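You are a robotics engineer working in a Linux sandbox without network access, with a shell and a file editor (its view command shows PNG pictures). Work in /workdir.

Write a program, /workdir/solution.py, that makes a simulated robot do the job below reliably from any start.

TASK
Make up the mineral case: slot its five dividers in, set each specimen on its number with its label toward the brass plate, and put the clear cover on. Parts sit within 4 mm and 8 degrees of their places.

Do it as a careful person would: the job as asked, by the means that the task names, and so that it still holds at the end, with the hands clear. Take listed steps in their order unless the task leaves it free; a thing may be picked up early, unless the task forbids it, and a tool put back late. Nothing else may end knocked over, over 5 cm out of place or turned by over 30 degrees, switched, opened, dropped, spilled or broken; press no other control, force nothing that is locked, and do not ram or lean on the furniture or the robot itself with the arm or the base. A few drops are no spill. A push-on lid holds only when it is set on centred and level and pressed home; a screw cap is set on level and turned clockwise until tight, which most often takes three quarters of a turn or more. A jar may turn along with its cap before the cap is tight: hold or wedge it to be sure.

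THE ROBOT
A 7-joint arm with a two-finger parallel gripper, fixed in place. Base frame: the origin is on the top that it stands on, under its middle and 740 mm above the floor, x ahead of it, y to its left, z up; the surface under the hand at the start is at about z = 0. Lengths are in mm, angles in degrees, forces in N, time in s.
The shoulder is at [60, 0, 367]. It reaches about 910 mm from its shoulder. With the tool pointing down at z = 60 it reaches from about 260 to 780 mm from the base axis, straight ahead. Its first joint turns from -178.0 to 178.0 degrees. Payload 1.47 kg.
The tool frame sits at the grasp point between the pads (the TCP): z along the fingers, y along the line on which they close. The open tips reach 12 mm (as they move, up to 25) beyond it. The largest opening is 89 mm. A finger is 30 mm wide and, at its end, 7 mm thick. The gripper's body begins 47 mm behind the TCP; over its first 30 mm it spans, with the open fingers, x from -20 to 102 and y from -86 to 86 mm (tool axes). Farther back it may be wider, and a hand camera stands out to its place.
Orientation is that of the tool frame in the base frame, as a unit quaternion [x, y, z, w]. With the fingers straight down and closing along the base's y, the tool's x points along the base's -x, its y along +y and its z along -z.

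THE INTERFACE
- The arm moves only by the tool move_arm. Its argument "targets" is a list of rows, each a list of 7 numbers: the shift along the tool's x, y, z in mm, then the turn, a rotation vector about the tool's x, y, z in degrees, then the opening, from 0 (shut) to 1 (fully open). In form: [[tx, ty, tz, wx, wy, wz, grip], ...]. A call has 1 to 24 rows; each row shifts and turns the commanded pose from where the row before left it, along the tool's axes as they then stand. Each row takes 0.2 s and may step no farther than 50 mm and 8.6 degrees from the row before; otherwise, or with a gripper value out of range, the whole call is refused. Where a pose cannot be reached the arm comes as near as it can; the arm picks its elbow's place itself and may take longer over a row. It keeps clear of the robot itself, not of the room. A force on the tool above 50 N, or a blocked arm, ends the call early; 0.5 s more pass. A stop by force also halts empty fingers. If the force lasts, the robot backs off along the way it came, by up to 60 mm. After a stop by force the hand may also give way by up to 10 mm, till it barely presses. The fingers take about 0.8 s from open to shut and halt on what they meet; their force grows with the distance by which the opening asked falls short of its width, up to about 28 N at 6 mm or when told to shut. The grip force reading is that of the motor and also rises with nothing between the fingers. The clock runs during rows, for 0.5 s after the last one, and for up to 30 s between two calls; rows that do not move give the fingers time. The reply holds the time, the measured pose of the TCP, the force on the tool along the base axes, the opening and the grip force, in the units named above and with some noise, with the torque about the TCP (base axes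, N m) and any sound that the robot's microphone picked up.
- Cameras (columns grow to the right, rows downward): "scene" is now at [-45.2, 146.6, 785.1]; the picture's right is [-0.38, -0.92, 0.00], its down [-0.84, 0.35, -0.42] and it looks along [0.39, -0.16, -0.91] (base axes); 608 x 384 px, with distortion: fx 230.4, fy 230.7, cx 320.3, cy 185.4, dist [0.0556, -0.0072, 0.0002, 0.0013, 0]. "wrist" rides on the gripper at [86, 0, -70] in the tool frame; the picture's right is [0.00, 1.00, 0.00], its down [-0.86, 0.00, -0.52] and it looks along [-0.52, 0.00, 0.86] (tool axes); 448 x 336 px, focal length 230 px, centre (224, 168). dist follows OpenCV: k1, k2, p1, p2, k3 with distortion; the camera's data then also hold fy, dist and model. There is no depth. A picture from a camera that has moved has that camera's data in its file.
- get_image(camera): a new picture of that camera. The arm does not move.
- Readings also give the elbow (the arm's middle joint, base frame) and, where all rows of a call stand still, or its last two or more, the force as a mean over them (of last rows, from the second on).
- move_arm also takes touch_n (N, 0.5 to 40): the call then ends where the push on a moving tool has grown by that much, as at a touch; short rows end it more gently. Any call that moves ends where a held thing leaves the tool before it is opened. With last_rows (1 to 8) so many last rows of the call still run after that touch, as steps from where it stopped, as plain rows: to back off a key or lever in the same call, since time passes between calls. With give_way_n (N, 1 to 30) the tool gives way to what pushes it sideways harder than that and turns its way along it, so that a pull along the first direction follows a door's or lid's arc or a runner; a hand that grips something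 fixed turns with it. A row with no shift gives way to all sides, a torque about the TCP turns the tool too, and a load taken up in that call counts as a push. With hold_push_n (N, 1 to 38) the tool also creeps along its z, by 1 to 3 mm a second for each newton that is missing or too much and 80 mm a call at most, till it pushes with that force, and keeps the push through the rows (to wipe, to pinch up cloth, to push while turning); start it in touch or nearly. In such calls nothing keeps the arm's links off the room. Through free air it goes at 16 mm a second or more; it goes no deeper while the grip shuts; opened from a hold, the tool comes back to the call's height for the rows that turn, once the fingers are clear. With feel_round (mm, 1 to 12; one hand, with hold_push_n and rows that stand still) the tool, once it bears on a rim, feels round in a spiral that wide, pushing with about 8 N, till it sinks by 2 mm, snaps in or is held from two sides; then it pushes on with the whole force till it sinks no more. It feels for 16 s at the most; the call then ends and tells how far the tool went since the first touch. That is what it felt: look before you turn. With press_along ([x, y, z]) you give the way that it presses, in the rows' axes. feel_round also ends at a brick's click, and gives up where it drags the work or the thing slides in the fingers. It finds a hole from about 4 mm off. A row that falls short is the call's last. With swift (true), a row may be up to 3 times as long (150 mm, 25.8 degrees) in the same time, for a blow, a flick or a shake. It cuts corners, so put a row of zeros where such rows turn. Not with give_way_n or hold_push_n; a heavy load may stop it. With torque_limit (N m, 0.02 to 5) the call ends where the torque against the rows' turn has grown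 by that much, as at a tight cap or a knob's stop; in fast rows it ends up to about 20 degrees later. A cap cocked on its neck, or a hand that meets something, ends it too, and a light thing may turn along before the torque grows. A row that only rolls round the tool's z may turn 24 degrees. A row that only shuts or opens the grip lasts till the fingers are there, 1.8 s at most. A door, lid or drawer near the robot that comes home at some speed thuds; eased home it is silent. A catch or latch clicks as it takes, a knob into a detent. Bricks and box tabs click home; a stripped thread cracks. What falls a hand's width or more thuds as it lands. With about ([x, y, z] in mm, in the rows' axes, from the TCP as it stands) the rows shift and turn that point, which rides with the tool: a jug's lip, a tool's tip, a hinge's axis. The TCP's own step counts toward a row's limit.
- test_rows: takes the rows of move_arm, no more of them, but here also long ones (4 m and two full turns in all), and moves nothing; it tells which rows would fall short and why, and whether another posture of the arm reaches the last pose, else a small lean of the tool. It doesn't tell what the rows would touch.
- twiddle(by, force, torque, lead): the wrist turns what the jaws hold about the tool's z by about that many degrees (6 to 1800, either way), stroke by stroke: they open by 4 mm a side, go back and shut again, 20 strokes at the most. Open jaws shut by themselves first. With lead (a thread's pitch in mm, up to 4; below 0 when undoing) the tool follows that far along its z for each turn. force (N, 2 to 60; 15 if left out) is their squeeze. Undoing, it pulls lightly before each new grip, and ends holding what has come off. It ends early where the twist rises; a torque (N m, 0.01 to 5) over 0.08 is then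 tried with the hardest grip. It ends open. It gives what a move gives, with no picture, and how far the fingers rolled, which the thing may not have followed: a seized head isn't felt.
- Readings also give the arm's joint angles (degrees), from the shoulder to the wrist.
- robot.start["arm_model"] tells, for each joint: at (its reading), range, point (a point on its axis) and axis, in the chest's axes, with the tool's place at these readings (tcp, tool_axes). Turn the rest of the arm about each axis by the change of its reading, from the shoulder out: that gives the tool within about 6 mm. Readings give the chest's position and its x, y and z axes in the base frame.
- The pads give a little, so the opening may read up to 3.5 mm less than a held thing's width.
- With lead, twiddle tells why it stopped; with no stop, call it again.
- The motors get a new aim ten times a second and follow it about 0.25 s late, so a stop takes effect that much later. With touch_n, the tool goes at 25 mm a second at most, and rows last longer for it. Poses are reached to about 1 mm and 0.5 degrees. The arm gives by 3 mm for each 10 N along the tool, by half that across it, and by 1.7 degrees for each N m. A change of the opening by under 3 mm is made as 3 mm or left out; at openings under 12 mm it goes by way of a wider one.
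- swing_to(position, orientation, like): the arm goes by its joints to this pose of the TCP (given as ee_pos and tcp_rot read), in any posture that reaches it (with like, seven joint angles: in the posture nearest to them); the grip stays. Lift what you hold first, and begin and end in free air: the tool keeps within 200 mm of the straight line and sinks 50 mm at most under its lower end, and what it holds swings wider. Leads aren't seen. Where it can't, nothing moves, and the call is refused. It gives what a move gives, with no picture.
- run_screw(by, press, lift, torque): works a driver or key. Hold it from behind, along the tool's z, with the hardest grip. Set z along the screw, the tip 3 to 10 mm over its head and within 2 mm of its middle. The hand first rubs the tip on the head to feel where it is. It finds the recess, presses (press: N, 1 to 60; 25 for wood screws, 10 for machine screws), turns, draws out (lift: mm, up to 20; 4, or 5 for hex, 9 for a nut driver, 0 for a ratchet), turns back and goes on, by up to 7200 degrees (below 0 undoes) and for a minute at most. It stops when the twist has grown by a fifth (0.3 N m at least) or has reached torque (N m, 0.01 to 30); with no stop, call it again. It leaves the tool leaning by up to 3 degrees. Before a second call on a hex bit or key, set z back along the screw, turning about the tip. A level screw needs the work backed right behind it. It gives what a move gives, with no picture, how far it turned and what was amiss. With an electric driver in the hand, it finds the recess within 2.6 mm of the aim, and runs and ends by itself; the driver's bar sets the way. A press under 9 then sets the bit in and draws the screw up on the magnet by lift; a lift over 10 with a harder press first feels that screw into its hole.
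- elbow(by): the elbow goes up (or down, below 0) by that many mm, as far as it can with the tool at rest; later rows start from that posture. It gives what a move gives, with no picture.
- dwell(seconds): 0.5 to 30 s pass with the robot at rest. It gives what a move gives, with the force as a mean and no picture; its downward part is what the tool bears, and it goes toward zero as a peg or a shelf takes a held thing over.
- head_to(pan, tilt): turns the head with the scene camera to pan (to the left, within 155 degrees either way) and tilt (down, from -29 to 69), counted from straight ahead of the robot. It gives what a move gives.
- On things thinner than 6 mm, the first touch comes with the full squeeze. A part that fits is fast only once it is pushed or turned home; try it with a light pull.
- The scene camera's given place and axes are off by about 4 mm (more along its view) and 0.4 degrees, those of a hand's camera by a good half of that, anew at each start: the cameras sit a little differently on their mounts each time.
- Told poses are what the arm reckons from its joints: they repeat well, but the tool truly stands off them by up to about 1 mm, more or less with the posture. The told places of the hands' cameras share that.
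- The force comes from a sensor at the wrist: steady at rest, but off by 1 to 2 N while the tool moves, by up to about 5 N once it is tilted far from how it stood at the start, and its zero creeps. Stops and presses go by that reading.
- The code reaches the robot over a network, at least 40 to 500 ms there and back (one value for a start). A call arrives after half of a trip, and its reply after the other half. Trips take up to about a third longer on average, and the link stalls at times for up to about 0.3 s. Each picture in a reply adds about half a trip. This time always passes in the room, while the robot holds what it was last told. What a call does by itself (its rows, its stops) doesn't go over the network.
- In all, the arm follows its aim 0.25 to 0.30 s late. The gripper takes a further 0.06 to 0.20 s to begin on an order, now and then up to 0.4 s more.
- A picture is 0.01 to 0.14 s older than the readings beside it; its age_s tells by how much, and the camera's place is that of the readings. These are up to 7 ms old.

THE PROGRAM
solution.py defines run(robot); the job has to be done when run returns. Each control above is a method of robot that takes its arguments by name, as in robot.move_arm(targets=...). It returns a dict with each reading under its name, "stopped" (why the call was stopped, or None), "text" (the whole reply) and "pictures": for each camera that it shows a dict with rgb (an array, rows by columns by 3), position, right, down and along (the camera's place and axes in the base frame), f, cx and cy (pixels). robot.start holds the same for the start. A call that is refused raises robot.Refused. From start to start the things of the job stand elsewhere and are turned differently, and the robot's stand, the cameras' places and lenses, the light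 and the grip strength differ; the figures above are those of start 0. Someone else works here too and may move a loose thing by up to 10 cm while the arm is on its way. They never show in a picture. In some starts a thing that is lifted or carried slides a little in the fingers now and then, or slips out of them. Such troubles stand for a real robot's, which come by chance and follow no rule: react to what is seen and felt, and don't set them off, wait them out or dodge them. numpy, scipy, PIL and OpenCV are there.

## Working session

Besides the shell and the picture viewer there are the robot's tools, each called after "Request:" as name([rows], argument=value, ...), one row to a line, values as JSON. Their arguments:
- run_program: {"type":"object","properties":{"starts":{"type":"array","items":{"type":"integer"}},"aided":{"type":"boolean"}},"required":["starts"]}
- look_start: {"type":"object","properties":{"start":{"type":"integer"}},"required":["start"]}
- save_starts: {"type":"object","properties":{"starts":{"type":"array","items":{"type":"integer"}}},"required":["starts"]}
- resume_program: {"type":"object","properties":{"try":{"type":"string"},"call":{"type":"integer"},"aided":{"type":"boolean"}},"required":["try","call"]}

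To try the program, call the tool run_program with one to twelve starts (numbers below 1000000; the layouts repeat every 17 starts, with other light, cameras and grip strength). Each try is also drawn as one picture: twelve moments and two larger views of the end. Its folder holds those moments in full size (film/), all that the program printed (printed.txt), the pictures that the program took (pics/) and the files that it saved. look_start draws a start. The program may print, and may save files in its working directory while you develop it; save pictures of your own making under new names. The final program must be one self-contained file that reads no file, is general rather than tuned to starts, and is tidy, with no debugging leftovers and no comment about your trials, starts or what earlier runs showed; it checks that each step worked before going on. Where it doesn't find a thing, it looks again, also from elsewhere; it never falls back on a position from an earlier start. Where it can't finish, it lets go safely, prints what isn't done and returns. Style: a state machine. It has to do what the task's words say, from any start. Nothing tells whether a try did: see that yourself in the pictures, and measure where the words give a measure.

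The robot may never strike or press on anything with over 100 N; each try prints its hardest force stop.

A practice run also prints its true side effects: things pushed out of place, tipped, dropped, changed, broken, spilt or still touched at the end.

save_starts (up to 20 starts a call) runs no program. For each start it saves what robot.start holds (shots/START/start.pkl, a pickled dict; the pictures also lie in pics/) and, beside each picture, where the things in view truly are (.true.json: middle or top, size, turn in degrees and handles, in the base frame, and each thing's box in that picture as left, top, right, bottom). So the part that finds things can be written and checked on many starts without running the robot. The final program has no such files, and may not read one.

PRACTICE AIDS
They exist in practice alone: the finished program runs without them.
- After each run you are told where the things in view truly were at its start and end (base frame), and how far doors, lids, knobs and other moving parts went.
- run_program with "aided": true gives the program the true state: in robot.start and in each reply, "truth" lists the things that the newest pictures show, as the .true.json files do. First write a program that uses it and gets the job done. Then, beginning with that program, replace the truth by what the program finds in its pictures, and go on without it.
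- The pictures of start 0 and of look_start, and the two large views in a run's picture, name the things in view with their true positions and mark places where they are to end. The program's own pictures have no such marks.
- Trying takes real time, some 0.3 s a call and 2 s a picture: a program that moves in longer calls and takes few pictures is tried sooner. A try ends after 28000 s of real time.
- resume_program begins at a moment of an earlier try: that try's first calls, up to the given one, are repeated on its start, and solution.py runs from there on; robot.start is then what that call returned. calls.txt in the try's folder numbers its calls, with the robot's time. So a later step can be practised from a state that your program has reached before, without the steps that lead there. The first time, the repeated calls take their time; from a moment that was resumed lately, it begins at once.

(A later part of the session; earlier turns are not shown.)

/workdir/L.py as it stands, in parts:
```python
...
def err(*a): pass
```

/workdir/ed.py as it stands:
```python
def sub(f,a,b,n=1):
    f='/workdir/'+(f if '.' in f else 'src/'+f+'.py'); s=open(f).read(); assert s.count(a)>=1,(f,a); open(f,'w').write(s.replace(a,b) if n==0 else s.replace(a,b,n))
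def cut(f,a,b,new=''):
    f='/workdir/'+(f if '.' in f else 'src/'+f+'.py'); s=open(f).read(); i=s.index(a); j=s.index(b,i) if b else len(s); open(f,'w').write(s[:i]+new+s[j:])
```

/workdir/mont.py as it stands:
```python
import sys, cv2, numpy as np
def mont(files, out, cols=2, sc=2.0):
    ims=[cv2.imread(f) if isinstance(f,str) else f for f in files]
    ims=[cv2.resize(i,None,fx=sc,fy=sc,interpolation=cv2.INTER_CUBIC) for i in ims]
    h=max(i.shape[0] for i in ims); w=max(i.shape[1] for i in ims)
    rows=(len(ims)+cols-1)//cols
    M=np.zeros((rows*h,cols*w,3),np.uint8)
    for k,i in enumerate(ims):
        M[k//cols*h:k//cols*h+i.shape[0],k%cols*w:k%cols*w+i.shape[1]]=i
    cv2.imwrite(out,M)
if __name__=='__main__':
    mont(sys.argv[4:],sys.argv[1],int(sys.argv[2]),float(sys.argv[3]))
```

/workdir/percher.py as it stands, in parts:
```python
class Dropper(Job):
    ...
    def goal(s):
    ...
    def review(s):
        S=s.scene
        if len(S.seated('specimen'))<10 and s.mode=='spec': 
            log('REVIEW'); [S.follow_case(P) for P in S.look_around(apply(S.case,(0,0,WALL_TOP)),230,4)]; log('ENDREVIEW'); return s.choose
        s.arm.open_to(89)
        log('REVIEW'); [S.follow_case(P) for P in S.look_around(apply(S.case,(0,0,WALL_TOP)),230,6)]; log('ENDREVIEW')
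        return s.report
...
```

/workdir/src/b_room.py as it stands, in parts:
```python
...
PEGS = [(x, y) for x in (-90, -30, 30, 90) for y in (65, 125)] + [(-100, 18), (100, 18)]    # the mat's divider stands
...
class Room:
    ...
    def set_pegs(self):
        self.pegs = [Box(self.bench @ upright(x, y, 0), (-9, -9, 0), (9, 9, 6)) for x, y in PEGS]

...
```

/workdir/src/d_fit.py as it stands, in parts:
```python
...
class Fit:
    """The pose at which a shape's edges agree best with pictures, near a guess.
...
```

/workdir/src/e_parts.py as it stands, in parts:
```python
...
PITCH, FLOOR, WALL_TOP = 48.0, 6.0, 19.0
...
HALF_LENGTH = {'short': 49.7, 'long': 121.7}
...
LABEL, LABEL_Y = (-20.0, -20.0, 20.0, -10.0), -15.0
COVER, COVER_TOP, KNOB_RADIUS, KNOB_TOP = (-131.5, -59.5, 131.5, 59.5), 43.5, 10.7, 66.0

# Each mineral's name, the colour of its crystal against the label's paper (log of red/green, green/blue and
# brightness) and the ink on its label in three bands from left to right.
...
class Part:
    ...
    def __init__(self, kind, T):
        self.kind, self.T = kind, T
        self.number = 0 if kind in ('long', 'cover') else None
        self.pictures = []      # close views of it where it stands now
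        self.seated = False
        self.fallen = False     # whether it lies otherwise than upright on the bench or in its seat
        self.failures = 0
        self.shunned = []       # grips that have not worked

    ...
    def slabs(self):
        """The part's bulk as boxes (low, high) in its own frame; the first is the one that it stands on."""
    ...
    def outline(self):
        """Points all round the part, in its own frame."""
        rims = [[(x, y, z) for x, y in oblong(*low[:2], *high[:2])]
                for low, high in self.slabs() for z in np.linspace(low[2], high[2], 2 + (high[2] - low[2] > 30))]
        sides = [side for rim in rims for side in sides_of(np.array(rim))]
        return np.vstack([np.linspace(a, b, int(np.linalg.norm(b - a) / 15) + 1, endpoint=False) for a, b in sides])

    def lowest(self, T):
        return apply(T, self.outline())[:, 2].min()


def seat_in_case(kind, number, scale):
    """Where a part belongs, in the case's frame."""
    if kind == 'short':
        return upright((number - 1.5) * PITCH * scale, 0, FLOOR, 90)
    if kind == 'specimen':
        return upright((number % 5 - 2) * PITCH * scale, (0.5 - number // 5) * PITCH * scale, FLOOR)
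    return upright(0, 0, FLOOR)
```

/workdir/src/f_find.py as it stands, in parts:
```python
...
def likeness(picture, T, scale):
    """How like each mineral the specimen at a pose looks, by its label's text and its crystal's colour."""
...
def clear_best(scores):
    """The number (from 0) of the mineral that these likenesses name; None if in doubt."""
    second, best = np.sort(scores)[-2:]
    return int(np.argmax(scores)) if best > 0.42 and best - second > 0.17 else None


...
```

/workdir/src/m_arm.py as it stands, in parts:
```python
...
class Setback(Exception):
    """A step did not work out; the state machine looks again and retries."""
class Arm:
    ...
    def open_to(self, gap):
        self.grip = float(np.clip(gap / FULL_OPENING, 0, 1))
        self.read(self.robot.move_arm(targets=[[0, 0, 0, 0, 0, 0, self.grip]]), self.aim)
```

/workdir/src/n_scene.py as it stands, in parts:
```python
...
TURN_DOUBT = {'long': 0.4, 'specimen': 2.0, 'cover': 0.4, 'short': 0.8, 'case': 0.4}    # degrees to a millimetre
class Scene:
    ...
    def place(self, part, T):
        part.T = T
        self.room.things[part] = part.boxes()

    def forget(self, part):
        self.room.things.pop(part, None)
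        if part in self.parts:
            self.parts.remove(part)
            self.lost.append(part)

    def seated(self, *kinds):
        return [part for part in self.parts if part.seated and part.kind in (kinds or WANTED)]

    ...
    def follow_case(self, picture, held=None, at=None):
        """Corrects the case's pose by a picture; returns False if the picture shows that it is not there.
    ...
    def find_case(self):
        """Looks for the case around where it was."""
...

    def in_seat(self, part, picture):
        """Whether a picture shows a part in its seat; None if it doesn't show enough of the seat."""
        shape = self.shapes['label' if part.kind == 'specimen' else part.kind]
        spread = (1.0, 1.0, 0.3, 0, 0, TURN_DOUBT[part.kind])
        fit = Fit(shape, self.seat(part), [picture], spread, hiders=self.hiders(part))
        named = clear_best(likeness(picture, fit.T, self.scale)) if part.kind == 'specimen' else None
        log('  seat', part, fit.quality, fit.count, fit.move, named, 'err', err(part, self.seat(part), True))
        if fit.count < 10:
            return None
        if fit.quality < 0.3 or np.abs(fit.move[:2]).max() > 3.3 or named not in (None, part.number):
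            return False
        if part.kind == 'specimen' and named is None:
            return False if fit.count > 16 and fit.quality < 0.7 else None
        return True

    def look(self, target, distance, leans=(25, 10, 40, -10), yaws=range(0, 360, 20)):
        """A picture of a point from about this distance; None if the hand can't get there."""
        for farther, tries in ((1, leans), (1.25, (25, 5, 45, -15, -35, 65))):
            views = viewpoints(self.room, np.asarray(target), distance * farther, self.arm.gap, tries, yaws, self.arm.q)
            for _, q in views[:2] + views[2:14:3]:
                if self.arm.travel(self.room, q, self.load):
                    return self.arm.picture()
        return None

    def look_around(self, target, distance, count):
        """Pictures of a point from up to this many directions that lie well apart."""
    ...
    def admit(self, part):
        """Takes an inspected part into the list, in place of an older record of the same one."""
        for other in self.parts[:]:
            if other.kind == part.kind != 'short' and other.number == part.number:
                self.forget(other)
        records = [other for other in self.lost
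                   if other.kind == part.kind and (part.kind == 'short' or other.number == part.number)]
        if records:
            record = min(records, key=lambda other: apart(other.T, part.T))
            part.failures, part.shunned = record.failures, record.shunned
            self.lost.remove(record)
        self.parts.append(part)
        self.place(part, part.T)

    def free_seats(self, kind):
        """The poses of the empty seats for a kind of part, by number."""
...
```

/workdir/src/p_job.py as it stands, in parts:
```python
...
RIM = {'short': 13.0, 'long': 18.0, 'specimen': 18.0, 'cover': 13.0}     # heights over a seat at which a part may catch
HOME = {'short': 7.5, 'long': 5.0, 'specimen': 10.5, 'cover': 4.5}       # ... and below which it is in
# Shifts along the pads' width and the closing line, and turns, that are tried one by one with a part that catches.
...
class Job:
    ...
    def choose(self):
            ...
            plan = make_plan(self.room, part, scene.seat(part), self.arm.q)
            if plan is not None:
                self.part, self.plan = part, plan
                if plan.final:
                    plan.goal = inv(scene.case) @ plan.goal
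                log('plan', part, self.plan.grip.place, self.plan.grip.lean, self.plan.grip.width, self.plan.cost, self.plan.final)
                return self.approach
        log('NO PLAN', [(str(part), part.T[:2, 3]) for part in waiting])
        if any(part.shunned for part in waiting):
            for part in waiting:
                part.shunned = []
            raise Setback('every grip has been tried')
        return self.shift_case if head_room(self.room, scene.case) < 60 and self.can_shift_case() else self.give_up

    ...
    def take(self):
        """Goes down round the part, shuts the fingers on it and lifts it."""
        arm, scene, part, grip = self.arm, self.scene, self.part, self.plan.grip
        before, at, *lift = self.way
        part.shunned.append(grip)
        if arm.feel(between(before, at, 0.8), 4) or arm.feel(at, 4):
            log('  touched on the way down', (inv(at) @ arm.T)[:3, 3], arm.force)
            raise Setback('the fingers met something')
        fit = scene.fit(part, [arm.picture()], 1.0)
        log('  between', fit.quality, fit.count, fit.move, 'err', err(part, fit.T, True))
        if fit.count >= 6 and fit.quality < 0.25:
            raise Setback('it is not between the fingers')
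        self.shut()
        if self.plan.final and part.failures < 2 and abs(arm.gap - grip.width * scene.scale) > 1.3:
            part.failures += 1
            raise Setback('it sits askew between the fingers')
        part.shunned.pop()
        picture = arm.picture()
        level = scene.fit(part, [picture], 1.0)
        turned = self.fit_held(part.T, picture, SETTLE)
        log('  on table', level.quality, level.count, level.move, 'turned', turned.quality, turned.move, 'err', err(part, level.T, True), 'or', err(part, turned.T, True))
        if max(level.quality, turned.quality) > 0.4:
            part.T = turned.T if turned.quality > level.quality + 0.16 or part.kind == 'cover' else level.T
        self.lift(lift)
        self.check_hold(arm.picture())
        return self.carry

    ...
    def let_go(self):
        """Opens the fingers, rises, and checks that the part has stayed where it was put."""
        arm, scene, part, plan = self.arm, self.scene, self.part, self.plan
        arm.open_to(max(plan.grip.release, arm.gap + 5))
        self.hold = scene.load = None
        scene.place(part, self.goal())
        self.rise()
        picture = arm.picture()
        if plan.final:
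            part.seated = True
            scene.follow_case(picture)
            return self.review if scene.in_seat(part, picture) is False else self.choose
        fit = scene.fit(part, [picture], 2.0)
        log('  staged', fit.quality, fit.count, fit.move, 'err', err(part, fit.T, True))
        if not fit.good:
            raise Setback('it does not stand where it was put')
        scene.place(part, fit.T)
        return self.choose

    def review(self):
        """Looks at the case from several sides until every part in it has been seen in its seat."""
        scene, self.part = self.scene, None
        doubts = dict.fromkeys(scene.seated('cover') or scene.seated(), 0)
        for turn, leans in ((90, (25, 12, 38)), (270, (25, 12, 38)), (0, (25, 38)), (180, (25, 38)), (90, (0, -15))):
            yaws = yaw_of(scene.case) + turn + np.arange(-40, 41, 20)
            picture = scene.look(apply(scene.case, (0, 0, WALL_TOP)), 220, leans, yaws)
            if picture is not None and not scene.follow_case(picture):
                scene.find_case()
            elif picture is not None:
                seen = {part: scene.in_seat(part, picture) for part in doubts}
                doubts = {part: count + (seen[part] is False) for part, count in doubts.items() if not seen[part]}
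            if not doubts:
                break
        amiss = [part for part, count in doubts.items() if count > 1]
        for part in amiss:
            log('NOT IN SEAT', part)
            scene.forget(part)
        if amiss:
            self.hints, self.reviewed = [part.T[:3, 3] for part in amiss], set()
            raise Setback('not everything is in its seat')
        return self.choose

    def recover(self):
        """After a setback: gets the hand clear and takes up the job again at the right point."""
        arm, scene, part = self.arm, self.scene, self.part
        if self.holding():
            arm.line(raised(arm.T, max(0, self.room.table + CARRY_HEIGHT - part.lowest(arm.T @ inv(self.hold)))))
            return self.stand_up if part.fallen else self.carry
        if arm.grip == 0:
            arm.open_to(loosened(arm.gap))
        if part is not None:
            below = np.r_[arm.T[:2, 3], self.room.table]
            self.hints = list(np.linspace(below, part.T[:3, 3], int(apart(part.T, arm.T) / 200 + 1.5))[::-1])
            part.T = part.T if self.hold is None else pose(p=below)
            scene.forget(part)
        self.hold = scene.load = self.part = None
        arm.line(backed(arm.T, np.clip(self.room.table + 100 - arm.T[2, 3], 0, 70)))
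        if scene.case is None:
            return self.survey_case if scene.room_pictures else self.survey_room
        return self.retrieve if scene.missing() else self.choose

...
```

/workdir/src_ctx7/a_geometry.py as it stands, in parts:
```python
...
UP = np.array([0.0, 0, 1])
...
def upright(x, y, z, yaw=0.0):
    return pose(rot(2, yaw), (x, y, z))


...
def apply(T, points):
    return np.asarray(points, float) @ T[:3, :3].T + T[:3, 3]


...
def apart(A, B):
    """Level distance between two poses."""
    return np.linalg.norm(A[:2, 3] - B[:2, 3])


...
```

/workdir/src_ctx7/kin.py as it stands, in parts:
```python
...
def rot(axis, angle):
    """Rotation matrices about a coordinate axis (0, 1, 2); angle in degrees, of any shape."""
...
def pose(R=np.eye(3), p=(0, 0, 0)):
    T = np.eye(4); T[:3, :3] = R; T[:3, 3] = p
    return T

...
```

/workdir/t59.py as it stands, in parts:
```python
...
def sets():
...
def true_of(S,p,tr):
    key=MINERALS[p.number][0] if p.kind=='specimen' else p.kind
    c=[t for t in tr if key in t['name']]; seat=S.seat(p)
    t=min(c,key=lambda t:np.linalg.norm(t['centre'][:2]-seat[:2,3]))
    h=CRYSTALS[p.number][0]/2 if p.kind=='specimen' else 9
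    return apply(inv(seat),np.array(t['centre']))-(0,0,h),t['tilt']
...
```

```bash
cd /workdir && cat src/m_arm.py; sed -n 1,140p src/b_room.py; cat dropper2.py bd.sh
```

```text
# ---------------------------------------------------------------- moving the arm


class Setback(Exception):
    """A step did not work out; the state machine looks again and retries."""


class Arm:
    """The robot's arm with its latest readings."""

    def __init__(self, robot):
        self.robot = robot
        self.mount = np.eye(4)
        self.grip = 1.0
        self.read(robot.start)

    def read(self, reply, expected=None):
        """Takes in a reply. aim is the pose that the arm is thought to be holding, about which it sticks and slips."""
        self.T = pose(Rotation.from_quat(reply['tcp_rot']).as_matrix(), reply['ee_pos'])
        self.q = np.array(reply['joint angles'], float)
        self.gap = float(reply['finger_gap'])
        self.stopped = reply['stopped']
        self.aim = self.T if expected is None or self.stopped else between(self.T, expected, 0.5)

    def picture(self):
        return Picture(self.robot.get_image(camera='wrist')['pictures']['wrist'], self.mount, self.gap)

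    def head_picture(self, pan):
        self.read(self.robot.head_to(pan=pan, tilt=60), self.aim)
        return Picture(self.robot.get_image(camera='scene')['pictures']['scene'])

    def swing(self, q, halvings=2):
        """Goes straight in the joints to a posture, in shorter legs if need be; False if the robot refuses."""
        T, halfway = tool_pose(q), (self.q + q) / 2
        if bulges(self.q, q):
            return self.swing(halfway, halvings) and self.swing(q, halvings)
        try:
            self.read(self.robot.swing_to(position=T[:3, 3].tolist(), like=q.tolist(),
                                          orientation=Rotation.from_matrix(T[:3, :3]).as_quat().tolist()))
        except self.robot.Refused:
            log('refused', self.q, q, halvings)
            return halvings > 0 and self.swing(halfway, halvings - 1) and self.swing(q, halvings - 1)
        if self.stopped:
            raise Setback(self.stopped)
        return True

    def travel(self, room, goal, load=None):
        """Goes to a posture by a free way; False if there is none."""
        for variant in range(2):
            way = room.route(self.q, goal, self.gap, load, variant)
            if way is None:
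                log('no route', self.q, goal)
                return False
            if all(self.swing(q) for q in way):
                return True
        return False

    def rows(self, T, step, turn):
        """Rows that lead straight to T."""
        move = inv(self.aim) @ T
        spin = turn_of(move)
        count = int(np.ceil(max(np.linalg.norm(move[:3, 3]) / step, np.linalg.norm(spin) / turn, 1e-3)))
        back = Rotation.from_rotvec(-np.outer(np.arange(count) / count, spin), degrees=True)
        return [[*shift, *(spin / count).tolist(), self.grip] for shift in back.apply(move[:3, 3] / count).tolist()]

    def go(self, T, step, turn, **options):
        rows, start = self.rows(T, step, turn), self.aim
        for first in range(0, len(rows), 24):
            reply = self.robot.move_arm(targets=rows[first:first + 24], **options)
            self.read(reply, between(start, T, min(1, (first + 24) / len(rows))))
            if self.stopped:
                break

    def feel(self, T, force, step=4.0):
        """Goes straight towards T until the push grows by force; returns whether it met something."""
        self.go(T, step, 2.0, touch_n=force)
        return bool(self.stopped)

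    def line(self, T, step=20.0):
        """Goes straight to T."""
        self.go(T, step, 5.0)
        if self.stopped:
            raise Setback(self.stopped)

    def wait(self, seconds):
        self.read(self.robot.dwell(seconds=seconds), self.aim)

    def open_to(self, gap):
        self.grip = float(np.clip(gap / FULL_OPENING, 0, 1))
        self.read(self.robot.move_arm(targets=[[0, 0, 0, 0, 0, 0, self.grip]]), self.aim)


# ---------------------------------------------------------------- keeping clear of things

OWN_MARGIN = 17.0       # what the arm keeps from the robot's own stand
ROOM_MARGIN = 12.0      # ... and from the walls and the leaflet
WALL_SIDE, WALL_BACK, BENCH_FRONT = 600.0, 378.0, -420.0    # from the middle of the mat
LEAFLET_FOOT, LEAFLET_SLOPE, LEAFLET_RATIO = 178.0, 61.5, 0.74
PEGS = [(x, y) for x in (-90, -30, 30, 90) for y in (65, 125)] + [(-100, 18), (100, 18)]    # the mat's divider stands


class Box:
    def __init__(self, T, low, high):
        low, high = np.asarray(low, float), np.asarray(high, float)
        self.T, self.half = T @ pose(p=(low + high) / 2), (high - low) / 2
        extent = np.abs(self.T[:3, :3]) @ self.half
        self.low, self.high = self.T[:3, 3] - extent, self.T[:3, 3] + extent

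    def distance(self, points):
        d = np.abs((points - self.T[:3, 3]) @ self.T[:3, :3]) - self.half
        return np.linalg.norm(np.maximum(d, 0), axis=-1) + np.minimum(d.max(-1), 0)

    def hides(self, eye, points):
        """Which points lie behind the box as seen from the eye."""
        back = inv(self.T)
        start = apply(back, eye)
        ray = apply(back, points) - start
        ray = np.where(np.abs(ray) < 1e-6, 1e-6, ray)
        a, b = (-self.half - start) / ray, (self.half - start) / ray
        enter, leave = np.minimum(a, b).max(-1), np.maximum(a, b).min(-1)
        return (enter < leave) & (enter < 1) & (leave > 0)


PLATE = Box(np.eye(4), (-135, -135, 70), (135, 195, 100))
COLUMN = Box(np.eye(4), (10, -55, 100), (110, 55, 420))


def post_distance(points, x, y, top, radius):
    above = np.maximum(points[..., 2] - top, 0)
    return np.sqrt((points[..., 0] - x) ** 2 + (points[..., 1] - y) ** 2 + above ** 2) - radius


def stand_distance(points):
    return np.minimum(PLATE.distance(points), post_distance(points, SHOULDER[0], 0, SHOULDER[2], 50))


def pole_distance(points):
    return post_distance(points, -100, 160, 850, 32)


class Room:
    """The bench with its walls and leaflet, and the loose things on it as lists of boxes by name.

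    slack is extra room left to the walls and the leaflet while their places are known only roughly.
    """

    def __init__(self, bench):
        self.bench, self.slack, self.things = bench, 60.0, {}
        self.pegs = []
        self.set_leaflet(bench @ upright(0, LEAFLET_FOOT, 0), 420)

    @property
    def table(self):
        return self.bench[2, 3]

    def set_pegs(self):
        self.pegs = [Box(self.bench @ upright(x, y, 0), (-9, -9, 0), (9, 9, 6)) for x, y in PEGS]

    def set_leaflet(self, foot, width):
        board = foot @ pose(rot(0, LEAFLET_SLOPE))
        self.leaflet = Box(board, (-width / 2, 0, -200), (width / 2, LEAFLET_RATIO * width, 0))

    def fixed_distance(self, points):
        local = apply(inv(self.bench), points)
        walls = np.minimum(WALL_SIDE - np.abs(local[..., 0]), WALL_BACK - local[..., 1])
        return np.minimum(walls, self.leaflet.distance(points)) - self.slack

    def on_bench(self, points, inset=0.0):
        """Which points lie over the open top of the bench."""
        level = np.concatenate([points[..., :2], np.full(points.shape[:-1] + (1,), self.table + 5)], -1)
        return ((self.fixed_distance(level) + self.slack > inset) & (np.hypot(points[..., 0], points[..., 1]) > 115)
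                & (apply(inv(self.bench), points)[..., 1] > BENCH_FRONT + inset))

    def things_distance(self, points, ignore=()):
        """Distance to the nearest loose thing or the table, exact up to 40 mm."""
        nearest = points[..., 2] - self.table
        low = nearest < 125
        close = points[low]
        if len(close):
            best, first, last = nearest[low], close.min(0) - 40, close.max(0) + 40
            for name, boxes in [('pegs', self.pegs), *self.things.items()]:
                for box in () if name in ignore else boxes:
                    if (box.low < last).all() and (box.high > first).all():
                        best = np.minimum(best, box.distance(close))
            nearest[low] = best
        return nearest

    def solids(self, around, reach):
        """The boxes near a point that things fill entirely."""
        return [box for name, boxes in self.things.items() if name != 'unknown'
                for box in (boxes if name == 'case' else boxes[:1]) if box.distance(around) < reach]

    def clearances(self, R, p, gap, margin, ignore=(), load=None):
        """Room to spare round the hand and its load at tool poses: to fixed things, and over margin to loose ones."""
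        spheres = hand_spheres(round(gap * 2) / 2)
        points = np.einsum('nij,mj->nmi', R, spheres[:, :3]) + p[:, None]
        own = np.minimum(stand_distance(points), pole_distance(points)) - OWN_MARGIN
        fixed = (np.minimum(own, self.fixed_distance(points) - ROOM_MARGIN) - spheres[:, 3]).min(1)
        loose = (self.things_distance(points, ignore) - spheres[:, 3]).min(1)
        if load is not None:
            points = np.einsum('nij,mj->nmi', R, load) + p[:, None]
            nearest = np.minimum(stand_distance(points), self.fixed_distance(points)).min(1)
            fixed = np.minimum(fixed, nearest - min(margin, 3))
            loose = np.minimum(loose, self.things_distance(points, ignore).min(1))
        return fixed, loose - margin

    def hand_clearance(self, R, p, gap, margin, ignore=(), load=None):
        return np.minimum(*self.clearances(R, p, gap, margin, ignore, load))

    def clearance_at(self, T, gap, margin, ignore=(), load=None):
        return self.hand_clearance(T[None, :3, :3], T[None, :3, 3], gap, margin, ignore, load)[0]

    def arm_clearance(self, q):
        R, p = link_frames(q)
        link = ARM_SPHERES[:, 0].astype(int)
        points = np.einsum('nmij,mj->nmi', R[:, link], ARM_SPHERES[:, 1:4]) + p[:, link]
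        spare = np.minimum(self.fixed_distance(points) - ROOM_MARGIN, points[..., 2] - self.table - 72)
        spare = np.minimum(spare, pole_distance(points) - OWN_MARGIN)
        near = points[:, ARM_NEAR_HAND:]
        spare[:, ARM_NEAR_HAND:] = np.minimum(spare[:, ARM_NEAR_HAND:], stand_distance(near) - OWN_MARGIN)
        spare = (spare - ARM_SPHERES[:, 4]).min(1)
        for wrist, housing, least in WRIST_TO_SHOULDER:
            across = p[:, 4] + R[:, 4] @ wrist - p[:, 1] - R[:, 1] @ housing
            spare = np.minimum(spare, np.linalg.norm(across, axis=1) - least)
        return spare

    def hidden(self, eye, points):
        return PLATE.hides(eye, points) | COLUMN.hides(eye, points) | self.leaflet.hides(eye, points)

    def posture(self, poses, near=None):
class Dropper(Job):
    def __init__(s,robot):
        Job.__init__(s,robot); s.rng=np.random.default_rng(int(abs(robot.start['pictures']['scene']['f'])*1000)); s.mode=_MODE; s.count={}
    def carry(s):
        part,arm,scene,room,rng=s.part,s.arm,s.scene,s.room,s.rng
        key=(part.kind,part.number)
        if key in s.count or not s.plan.final: return Job.carry(s)
        s.count[key]=1; k=sum(c[0]==part.kind for c in s.count)
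        where={'A':dict(short=[None,'case','pegs','case'],long=[rng.choice(['case','case','pegs'])],specimen=['topple','case','end']),
               'B':dict(short=[None]*4,long=[None],specimen=[None]*5+['case','topple','case','case','case'],cover=['case'])}[s.mode][part.kind]
        where=where[min(k,len(where))-1]
        if where is None: return Job.carry(s)
        if where=='end': log('DONE',log_end(scene)[:0]); return s.give_up
        for _ in range(60):
            if where=='case': spot=apply(scene.case,(rng.uniform(-120,120),rng.uniform(-50,50),0)) if part.kind!='cover' else apply(scene.case,(rng.uniform(-60,60),rng.uniform(-40,40),0))
            elif where=='pegs': spot=apply(room.bench,(rng.uniform(-100,100),rng.uniform(10,100),0))
            else:
                sp=free_spots(room,part,scene.case); spot=sp[rng.integers(min(6,len(sp)))]
            T=upright(*spot[:2],room.table+CARRY_HEIGHT+6,rng.uniform(0,360))@s.hold
            if where=='topple': T=raised(T,15)@pose(rot(1,rng.choice([-1,1])*rng.uniform(50,80)))@pose(rot(0,rng.uniform(-20,20)))
            v=rot(2,rng.uniform(0,360))@(rng.uniform(0,25),0,0); A=shifted(T,-2.5*v); B=shifted(T,2.5*v)
            best=room.posture([A,B],arm.q)
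            if best is None or best[0]>7 or not all_clear(room,[A,B],arm.gap,5,(),scene.load): continue
            if where=='topple':
                arm.line(raised(arm.T,40))
                if not arm.travel(room,best[1]): continue
            elif not arm.travel(room,best[1],scene.load): continue
            d=(arm.T[:3,:3].T@v).tolist(); g=min(1,(arm.gap+25)/89)
            arm.read(arm.robot.move_arm(targets=[d+[0,0,0,0]]*2+[d+[0,0,0,g]]*3)); break
        else:
            return Job.carry(s)
        arm.open_to(0); log('NOTE drop',where); raise Setback('dropped')
def _run(robot): Dropper(robot).run()
(echo "_MODE='$1'"; cat dropper2.py)>/tmp/d.py; python3 build.py devwrap.py /tmp/d.py
```

```bash
cd /workdir && rm -rf src_ctx8 && cp -r src src_ctx8 && cat ed.py && grep -n "pegs" src/*.py && grep -n "reviewed" src/*.py && sed -n 1,200p src/a_geometry.py | grep -n "^def " 
```

```text
def sub(f,a,b,n=1):
    f='/workdir/'+(f if '.' in f else 'src/'+f+'.py'); s=open(f).read(); assert s.count(a)>=1,(f,a); open(f,'w').write(s.replace(a,b) if n==0 else s.replace(a,b,n))
def cut(f,a,b,new=''):
    f='/workdir/'+(f if '.' in f else 'src/'+f+'.py'); s=open(f).read(); i=s.index(a); j=s.index(b,i) if b else len(s); open(f,'w').write(s[:i]+new+s[j:])
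src/b_room.py:59:        self.pegs = []
src/b_room.py:66:    def set_pegs(self):
src/b_room.py:67:        self.pegs = [Box(self.bench @ upright(x, y, 0), (-9, -9, 0), (9, 9, 6)) for x, y in PEGS]
src/b_room.py:91:            for name, boxes in [('pegs', self.pegs), *self.things.items()]:
src/g_plan.py:203:    for box in [boxes[0] for name, boxes in room.things.items() if name is not part] + room.pegs:
src/g_plan.py:264:    beside = [box for box in room.solids(top[0], 300) + room.pegs
src/g_plan.py:306:    others = room.pegs + [boxes[0] for name, boxes in room.things.items() if name not in own]
src/n_scene.py:217:        self.room.set_pegs()
src/p_job.py:308:            self.room.pegs += part.boxes(plan.goal)
src/p_job.py:41:        self.hints, self.reviewed = [], set()
src/p_job.py:107:                self.part, self.reviewed = part, set()
src/p_job.py:110:        if kind not in HALF_LENGTH and kind not in self.reviewed:
src/p_job.py:111:            self.reviewed.add(kind)
src/p_job.py:363:            self.hints, self.reviewed = [part.T[:3, 3] for part in amiss], set()
22:def rot(axis, angle):
34:def pose(R=np.eye(3), p=(0, 0, 0)):
40:def upright(x, y, z, yaw=0.0):
44:def inv(T):
48:def apply(T, points):
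52:def shifted(T, offset):
57:def raised(T, height):
61:def from_vector(v):
66:def turn_of(T):
70:def between(A, B, share):
76:def yaw_of(T):
80:def heading_of(T):
85:def closing_yaw(tool):
90:def tilt_of(T):
94:def apart(A, B):
99:def lies_at(T, place):
105:def wrap(angle, period=360):
109:def unit(v):
113:def tool_down(yaw, lean=0.0):
130:def link_frames(q):
143:def tool_pose(q):
148:def bulges(a, b):
155:def postures(T, step=3.0):
182:def follow(q, T):
199:def strain(q):
```

```bash
cd /workdir && for d in runs/0{2[6-9],3[0-9]}_*; do if ! grep -q "class Dropper" $d/solution.py 2>/dev/null; then n=$(grep -h "held thing left\|left the fingers" $d/printed.txt 2>/dev/null | grep -c divider); if [ -f $d/log.txt ]; then n=$(grep -B12 "SETBACK.*\(held thing left\|left the fingers\)" $d/log.txt | awk '/STATE/{s=$0} /SETBACK/{print s}' | sed 's/.*STATE //' | cut -c1-22 | tr '\n' ';'); fi; echo "$d $n"; fi; done | awk 'NF>1 && $2!="0"{print} END{print NR}'
```

```text
runs/027_start113 carry the cover;
runs/027_start129 take a short divider;carry specimen 7 (quar;
runs/028_start124 take a short divider;
runs/028_start126 set_down specimen 3 (c;take specimen 6 (felds;
runs/028_start131 set_down a short divid;
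runs/028_start135 take specimen 3 (calci;
runs/035_start124 take a short divider;
runs/035_start131 take a short divider;carry specimen 10 (dia;carry specimen 2 (gyps;take specimen 6 (felds;
runs/036_start204 take specimen 2 (gypsu;carry specimen 2 (gyps;
runs/036_start205 take specimen 5 (apati;
runs/036_start214 take a long divider;carry specimen 3 (calc;carry specimen 7 (quar;carry the cover;
runs/037_start216 1
runs/037_start226 1
runs/038_start221 carry specimen 7 (quar;carry specimen 3 (calc;
runs/038_start226 carry specimen 7 (quar;
55
```

```bash
cd /workdir && cat > e_.py <<'E'
from ed import *
# --- felt obstacles
sub('b_room',"""    slack is extra room left to the walls and the leaflet while their places are known only roughly.
""","""    slack is extra room left to the walls and the leaflet while their places are known only roughly.
    snags are the boxes of the divider stands, and of anything that has been felt but not seen.
""")
sub('b_room',"self.pegs = []","self.snags = []")
sub('b_room',"def set_pegs(self):\n        self.pegs =","def reset_snags(self):\n        self.snags =")
sub('b_room',"('pegs', self.pegs)","('snags', self.snags)")
sub('g_plan',"room.pegs","room.snags",0)
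sub('n_scene',"self.room.set_pegs()","self.room.reset_snags()")
sub('p_job',"self.room.pegs +=","self.room.snags +=")
sub('n_scene',"""        self.parts.append(part)
        self.place(part, part.T)
""","""        self.parts.append(part)
        self.place(part, part.T)
        self.room.reset_snags()
""")
sub('p_job',"""        if any(part.shunned for part in waiting):
            for part in waiting:
                part.shunned = []
""","""        if any(part.shunned for part in waiting) or len(self.room.snags) > len(PEGS):
            self.room.reset_snags()
            for part in waiting:
                part.shunned = []
""")
for f in ('L.py','devwrap.py'): sub(f,'set_pegs','reset_snags',0)
# --- review
sub('e_parts',"""        self.seated = False
""","""        self.seated = False
        self.checked = False    # whether it has been seen in its seat from several sides
""")
sub('e_parts',"""        return apply(T, self.outline())[:, 2].min()
""","""        return apply(T, self.outline())[:, 2].min()

    def perches(self):
        \"\"\"Poses against its seat in which the part may rest on the rim of that: level, or with one side down.\"\"\"
        poses, rim = [upright(0, 0, WALL_TOP - FLOOR - 2)], WALL_TOP - FLOOR + 2
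        for outward in rot(2, np.arange(0, 360, 90))[:, :, 0]:
            half = np.abs(outward) @ self.slabs()[0][1]
            if half > rim:
                tilt = Rotation.from_rotvec(np.arcsin(rim / 2 / half) * np.cross(UP, outward)).as_matrix()
                poses.append(pose(tilt, (half - 5) * outward) @ pose(p=-half * outward))
        return poses
""")
cut('n_scene',"    def in_seat(","    def look(",'''    def in_seat(self, part, pictures):
        """Whether pictures show a part down in its seat, and not perched; None if they don't show enough of it."""
        shape = self.shapes['label' if part.kind == 'specimen' else part.kind]
        seat, hiders, turn = self.seat(part), self.hiders(part), TURN_DOUBT[part.kind]
        fit = pictures and Fit(shape, seat, pictures, (1, 1, 0.3, 0, 0, turn), hiders=hiders)
        if not fit or fit.count < 10:
            return None
        rivals = [Fit(shape, seat @ T, pictures, (1.5, 1.5, 0.7, turn / 2, turn / 2, turn), hiders=hiders)
                  for T in part.perches()]
        perched = max(rival.quality * (rival.count > fit.count / 2) for rival in rivals)
        names = {clear_best(likeness(picture, fit.T, self.scale)) for picture in pictures if part.kind == 'specimen'}
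        log('  seat', part, len(pictures), fit.quality, fit.count, fit.move, 'perched', perched, names, 'err', err(part, seat, True))
        if fit.quality < max(0.3, perched - 0.08) or np.abs(fit.move[:2]).max() > 3.3:
            return False
        return None if names == {None} else part.kind != 'specimen' or part.number in names

''')
sub('p_job',"self.hints, self.reviewed = [], set()","self.hints = []")
sub('p_job',"""                self.part, self.reviewed = part, set()
""","""                self.part = part
""")
sub('p_job',"""        if kind not in HALF_LENGTH and kind not in self.reviewed:
            self.reviewed.add(kind)
            return self.review
""","""        if any(part.kind != kind and not part.checked for part in scene.seated()):
            return self.review
""")
sub('p_job',"""            part.seated = True
            scene.follow_case(picture)
            return self.review if scene.in_seat(part, picture) is False else self.choose
""","""            part.seated, part.checked = True, False
            scene.follow_case(picture)
            return self.review if stopped_high or scene.in_seat(part, [picture]) is False else self.choose
""")
sub('p_job',"""        arm.open_to(max(plan.grip.release, arm.gap + 5))
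        self.hold = scene.load = None
""","""        stopped_high = (arm.T - self.goal() @ self.hold)[2, 3] > plan.grip.early + 3.5
        arm.open_to(max(plan.grip.release, arm.gap + 5))
        self.hold = scene.load = None
""")
cut('p_job',"    def review(self):","    def recover(self):",'''    def review(self):
        """Looks at the case from several sides, and more closely at any new part that isn't clearly in its seat."""
        scene, self.part = self.scene, None
        pictures = list(filter(scene.follow_case, scene.look_around(apply(scene.case, WALL_TOP * UP), 230, 4)))
        if len(pictures) < 2:
            scene.find_case()
        for part in [part for part in scene.seated() if not part.checked]:
            if not scene.in_seat(part, pictures):
                top = apply(scene.seat(part), part.slabs()[0][1][2] * UP)
                closer = scene.look_around(top, 260 if part.kind == 'cover' else 190, 3)
                if scene.in_seat(part, list(filter(scene.follow_case, closer))) is False:
                    log('NOT IN SEAT', part)
                    scene.forget(part)
                    self.hints = [top]
                    raise Setback(f'{part} is not in its seat')
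            part.checked = True
        return self.choose

''')
sub('p_job',"""        part.failures += 1
        self.plan = plan_to_right""","""        part.failures += 1
        for other in self.scene.seated():
            other.checked = other.checked and apart(other.T, part.T) > 2 * PITCH
        self.plan = plan_to_right""")
E
python3 e_.py && cat > t60.py <<'E'
from t59 import *
def log(*a): 
    global last; last=a
import L; L.log=log
for d,S,pics,tr in sets():
    [S.follow_case(P) for P in pics]; out=[]
    for p in S.seated():
        e,t=true_of(S,p,tr); per=e[2]>3
        r=[]
        for sel in [pics[:4],pics[-3:]]+[[P] for P in pics]:
            v=S.in_seat(p,sel); r.append('?' if v is None else 'T' if v else 'F')
            if len(r)==1: q=last
        if per or 'F' in r or '?' in r[:2]: print('  %-14s'%str(p)[:14],'PER' if per else '   ',''.join(r[:2]),''.join(r[2:]),'%.2f %d %.2f'%(q[3],q[4],q[7]))
    print(d)
E
time python3 t60.py
```

```text
  a long divider PER FF FFTTFF 0.39 284 0.65
  a short divide PER FF FFFFFF 0.40 148 0.69
  a short divide PER FF TTFFFF 0.43 148 0.71
runs/039_start0
  a long divider PER FF TTFFFT 0.38 287 0.67
  a short divide PER FF TTFFTF 0.37 148 0.61
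  a short divide PER FF FTFFTF 0.42 127 0.63
runs/039_start1
  a long divider PER FF TFFF 0.45 291 0.59
runs/039_start10
  specimen 1 (ta PER FF FF???F 0.58 72 0.73
  specimen 6 (fe PER FF FFF??F 0.50 68 0.72
  specimen 2 (gy PER FF FFFFF? 0.41 42 0.74
  specimen 7 (qu PER FF FFFF?F 0.39 67 0.72
  specimen 8 (to PER FF FFFF?? 0.52 68 0.67
  a short divide     FT TFFT?T 0.27 77 0.35
runs/039_start10
runs/039_start11
  specimen 7 (qu PER FF FF??F? 0.53 42 0.84
  specimen 2 (gy PER FF FF?F?F 0.36 47 0.90
  specimen 1 (ta PER FF FF?F?F 0.31 59 0.87
  specimen 3 (ca PER FF FFFF?F 0.52 53 0.86
runs/039_start11
runs/039_start15
  specimen 6 (fe PER FF ?F?FF? 0.29 66 0.87
  specimen 3 (ca PER FF FF?FFF 0.50 60 0.86
  specimen 1 (ta PER FF FF?FFF 0.27 64 0.85
  specimen 9 (co     TT TFT??T 0.84 67 0.69
  specimen 2 (gy PER FF FT?FFF 0.43 57 0.84
  specimen 8 (to PER FF FFF?FF 0.46 61 0.85
  specimen 7 (qu PER FF ?FF?FF 0.46 59 0.85
runs/039_start15
runs/039_start6
  specimen 5 (ap PER FF ?FFFFF 0.44 46 0.88
  specimen 4 (fl PER FF ??FF?? 0.52 58 0.92
  specimen 10 (d PER FF ???FF? 0.36 51 0.85
  specimen 3 (ca PER FF FFFFF? 0.49 62 0.78
  specimen 1 (ta PER FF ?FFFFF 0.51 52 0.87
  specimen 2 (gy PER FF ?FFFFF 0.32 58 0.84
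runs/039_start6
real	0m57.871s
user	1m24.671s
sys	0m0.316s
```

```bash
cd /workdir && cat > e_.py <<'E'
from ed import *
cut('p_job',"RIM = {","HOME = {")
sub('p_job',"""HOME = {'short': 7.5, 'long': 5.0, 'specimen': 10.5, 'cover': 4.5}       # ... and below which it is in""",
"""HOME = {'short': 7.5, 'long': 5.0, 'specimen': 10.5, 'cover': 4.5}      # heights over its seat below which a part is in""")
sub('e_parts',"""43.5, 10.7, 66.0
""","""43.5, 10.7, 66.0
RIM = {'short': 13.0, 'long': 18.0, 'specimen': 18.0, 'cover': 13.0}    # heights over its seat at which a part may catch
""")
sub('e_parts',"""        poses, rim = [upright(0, 0, WALL_TOP - FLOOR - 2)], WALL_TOP - FLOOR + 2
""","""        rim = RIM[self.kind]
        poses = [upright(0, 0, rim - 2)]
""")
sub('p_job',"""        if len(pictures) < 2:
            scene.find_case()
""","""        if len(pictures) < 2:
            pictures = []
            scene.find_case()
""")
E
python3 e_.py; python3 t60.py | grep -v "^runs"; sed -n 20,125p src/a_geometry.py | grep -A8 "^def heading_of\|^def lies_at\|^def tool_down\|^def tilt_of"; sed -n 205,232p src/a_geometry.py
```

```text
  a long divider PER FF FFTTFF 0.39 284 0.67
  a short divide PER FF FFFFFF 0.40 148 0.69
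  a short divide PER FF TTFFFF 0.43 148 0.71
  a long divider PER FF TTFFFT 0.38 287 0.69
  a short divide PER FF TTFFTF 0.37 148 0.61
  a short divide PER FF FTFFTF 0.42 127 0.63
  a long divider PER FF TTFF 0.45 291 0.59
  specimen 1 (ta PER FF FF???F 0.58 72 0.69
  specimen 6 (fe PER FF FFF??F 0.50 68 0.71
  specimen 2 (gy PER FF FFFFFF 0.41 42 0.75
  specimen 7 (qu PER FF FFFF?F 0.39 67 0.73
  specimen 8 (to PER FF FFFF?? 0.52 68 0.66
  a short divide     FT TFFT?T 0.27 77 0.34
  specimen 7 (qu PER FF F???F? 0.53 42 0.89
  specimen 2 (gy PER FF FF?F?F 0.36 47 0.91
  specimen 4 (fl     TT TT?T?F 0.84 65 0.68
  specimen 1 (ta PER FF FF?F?F 0.31 59 0.88
  specimen 3 (ca PER FF FFFF?F 0.52 53 0.90
  specimen 6 (fe PER FF ?F?FF? 0.29 66 0.87
  specimen 3 (ca PER FF FF?FFF 0.50 60 0.86
  specimen 1 (ta PER FF FF?FFF 0.27 64 0.85
  specimen 9 (co     TT TFT??T 0.84 67 0.64
  specimen 2 (gy PER FF FF?FFF 0.43 57 0.86
  specimen 8 (to PER FF FFF?FF 0.46 61 0.86
  specimen 7 (qu PER FF ?FF?FF 0.46 59 0.86
  specimen 5 (ap PER FF ?FFFFF 0.44 46 0.90
  specimen 4 (fl PER FF ??FF?? 0.52 58 0.93
  specimen 10 (d PER FF ???FF? 0.36 51 0.84
  specimen 3 (ca PER FF FFFFF? 0.49 62 0.47
  specimen 1 (ta PER FF ?FFFFF 0.51 52 0.86
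  specimen 2 (gy PER FF ?FFFFF 0.32 58 0.50
def heading_of(T):
    """The direction of a pose's x, however it is rolled."""
    return np.degrees(np.arctan2(T[1, 0], T[0, 0]))


def closing_yaw(tool):
    """The turn of a tool's closing line from the base's y."""
    return np.degrees(np.arctan2(-tool[0, 1], tool[1, 1]))

--
def tilt_of(T):
    return np.degrees(np.arccos(np.clip(T[2, 2], -1, 1)))


def apart(A, B):
    """Level distance between two poses."""
    return np.linalg.norm(A[:2, 3] - B[:2, 3])


def lies_at(T, place):
    """Whether a pose is at a place, as nearly as can be seen."""
    off = inv(place) @ T
    return apart(T, place) < 3.5 and abs(off[2, 3]) < 2.8 and tilt_of(off) < 5 and abs(yaw_of(off)) < 7


def wrap(angle, period=360):
    return (np.asarray(angle) + period / 2) % period - period / 2

--
def tool_down(yaw, lean=0.0):
    """Fingers down, closing along the turned y; a lean tips them towards the camera's side."""
    return rot(2, yaw) @ np.diag([-1.0, 1, -1]) @ rot(1, lean)


# ---------------------------------------------------------------- the arm

SHOULDER = np.array([60.0, 0, 367])
JOINT_AXES = (2, 1, 2, 1, 2, 1, 2)


def tip_reach(gap):
    """How far the fingertips stand beyond the TCP at an opening."""
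    return float(np.interp(gap, (0, 18, 30, 45, 67, 89), (24.2, 25, 24.8, 23.4, 19.2, 12)))


@lru_cache(None)
def hand_spheres(gap):
    """The hand as rows of x, y, z, radius in the tool frame."""
    half, tip = gap / 2, tip_reach(gap)
    finger = [(x, half + y, tip - 2, 2) for x in np.linspace(-13, 13, 7) for y in (2, 5)]
    finger += [(x, half + 3.5, tip - 8.5, 3.5) for x in (-11.5, -4, 4, 11.5)]
    finger += [(x, half + 7, tip - back, 7) for x in (-8, 8) for back in (19, 31, 43)]
    finger += [(0, half + 9, tip - 54, 14), (0, min(half + 40, 72), tip - 68, 12), (0, 26, -74, 30), (0, 20, -110, 36)]
    finger = np.array(finger, float)
    rest = [(0, 0, -155, 40), (-38, 0, -106, 24), (97, 0, -84, 24), (60, 0, -110, 14)]
    return np.vstack([finger, finger * (1, -1, 1, 1), rest])


# Rows of link, x, y, z, radius; those from ARM_NEAR_HAND on can meet the robot's own column.
ARM_SPHERES = np.array([
    (1, 0, 0, 130, 58), (1, 0, 0, 220, 58), (3, 0, 35, 0, 60), (3, 0, -35, 0, 60), (3, -65, 0, 80, 58),
    (3, -77, 0, 165, 52), (4, 0, 35, -90, 46), (4, 0, -35, -90, 46), (5, 0, 40, 0, 45), (5, 0, -40, 0, 45),
    (5, 0, 0, 0, 45), (5, -76, 0, 0, 46), (5, -76, 0, 50, 44)], float)
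ARM_NEAR_HAND = 5
# A point of the wrist (link 4), a point of the shoulder's housing (link 1) and how far apart they must stay.
WRIST_TO_SHOULDER = (((-16, -4, -22), (14, 90, -21), 126), ((-9, -26, 16), (31, -20, -61), 117))
```

```bash
cd /workdir && cat > t61.py <<'E'
from t59 import *
D=[(d,S,pics,tr) for d,S,pics,tr in sets() if [S.follow_case(P) for P in pics]]
for z,k in ((.7,.5),(1,1),(1,1.5),(1.3,2)):
    M={}
    for d,S,pics,tr in D:
        for p in S.seated():
            if p.kind!='specimen' and len(S.seated())>5: continue
            e,t=true_of(S,p,tr); per=e[2]>3
            for sel in (pics[:4],pics[-3:]):
                shape=S.shapes['label' if p.kind=='specimen' else p.kind]; seat=S.seat(p); hid=S.hiders(p); td=TURN_DOUBT[p.kind]
                lv=Fit(shape,seat,sel,(1,1,.3,0,0,td),hiders=hid)
                b=max(f.quality*(f.count>lv.count/2) for f in [Fit(shape,seat@T,sel,(1.5,1.5,z,td*k,td*k,td),hiders=hid) for T in p.perches()])
                M.setdefault((p.kind,bool(per)),[]).append((b-lv.quality,lv.quality))
    print(z,k)
    for key in sorted(M): a=np.array(M[key]); print('  ',key,len(a),np.percentile(a[:,0],[0,10,50,90,100]),np.percentile(a[:,1],[0,50,100]))
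E
python3 t61.py
```

```text
0.7 0.5
   ('long', False) 6 [-0.32 -0.29 -0.26 -0.24 -0.23] [0.68 0.75 0.76]
   ('long', True) 6 [0.1  0.12 0.27 0.33 0.35] [0.36 0.39 0.49]
   ('short', False) 40 [-0.29 -0.25 -0.21 -0.15 -0.12] [0.58 0.69 0.78]
   ('short', True) 8 [0.19 0.21 0.26 0.3  0.33] [0.35 0.39 0.43]
   ('specimen', False) 38 [-0.3  -0.24 -0.16 -0.08  0.02] [0.67 0.85 0.94]
   ('specimen', True) 42 [-0.03  0.18  0.39  0.57  0.64] [0.21 0.46 0.67]
1 1
   ('long', False) 6 [-0.25 -0.25 -0.23 -0.09 -0.02] [0.68 0.75 0.76]
   ('long', True) 6 [0.15 0.16 0.32 0.36 0.38] [0.36 0.39 0.49]
   ('short', False) 40 [-0.25 -0.21 -0.03  0.    0.01] [0.58 0.69 0.78]
   ('short', True) 8 [0.19 0.21 0.27 0.32 0.33] [0.35 0.39 0.43]
   ('specimen', False) 38 [-0.24 -0.2  -0.13 -0.06  0.02] [0.67 0.85 0.94]
   ('specimen', True) 42 [0.13 0.24 0.4  0.57 0.64] [0.21 0.46 0.67]
1 1.5
   ('long', False) 6 [-0.3  -0.28 -0.22 -0.07 -0.  ] [0.68 0.75 0.76]
   ('long', True) 6 [0.16 0.17 0.33 0.37 0.39] [0.36 0.39 0.49]
   ('short', False) 40 [-0.25 -0.2  -0.    0.01  0.03] [0.58 0.69 0.78]
   ('short', True) 8 [0.2  0.21 0.28 0.32 0.33] [0.35 0.39 0.43]
   ('specimen', False) 38 [-0.23 -0.19 -0.11 -0.05  0.02] [0.67 0.85 0.94]
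   ('specimen', True) 42 [0.13 0.22 0.4  0.57 0.64] [0.21 0.46 0.67]
1.3 2
   ('long', False) 6 [-0.23 -0.23 -0.02 -0.01 -0.  ] [0.68 0.75 0.76]
   ('long', True) 6 [0.16 0.17 0.33 0.37 0.39] [0.36 0.39 0.49]
   ('short', False) 40 [-0.22 -0.05  0.    0.03  0.04] [0.58 0.69 0.78]
   ('short', True) 8 [0.2  0.2  0.28 0.32 0.33] [0.35 0.39 0.43]
   ('specimen', False) 38 [-0.29 -0.16 -0.06  0.01  0.04] [0.67 0.85 0.94]
   ('specimen', True) 42 [0.13 0.24 0.4  0.57 0.64] [0.21 0.46 0.67]
```

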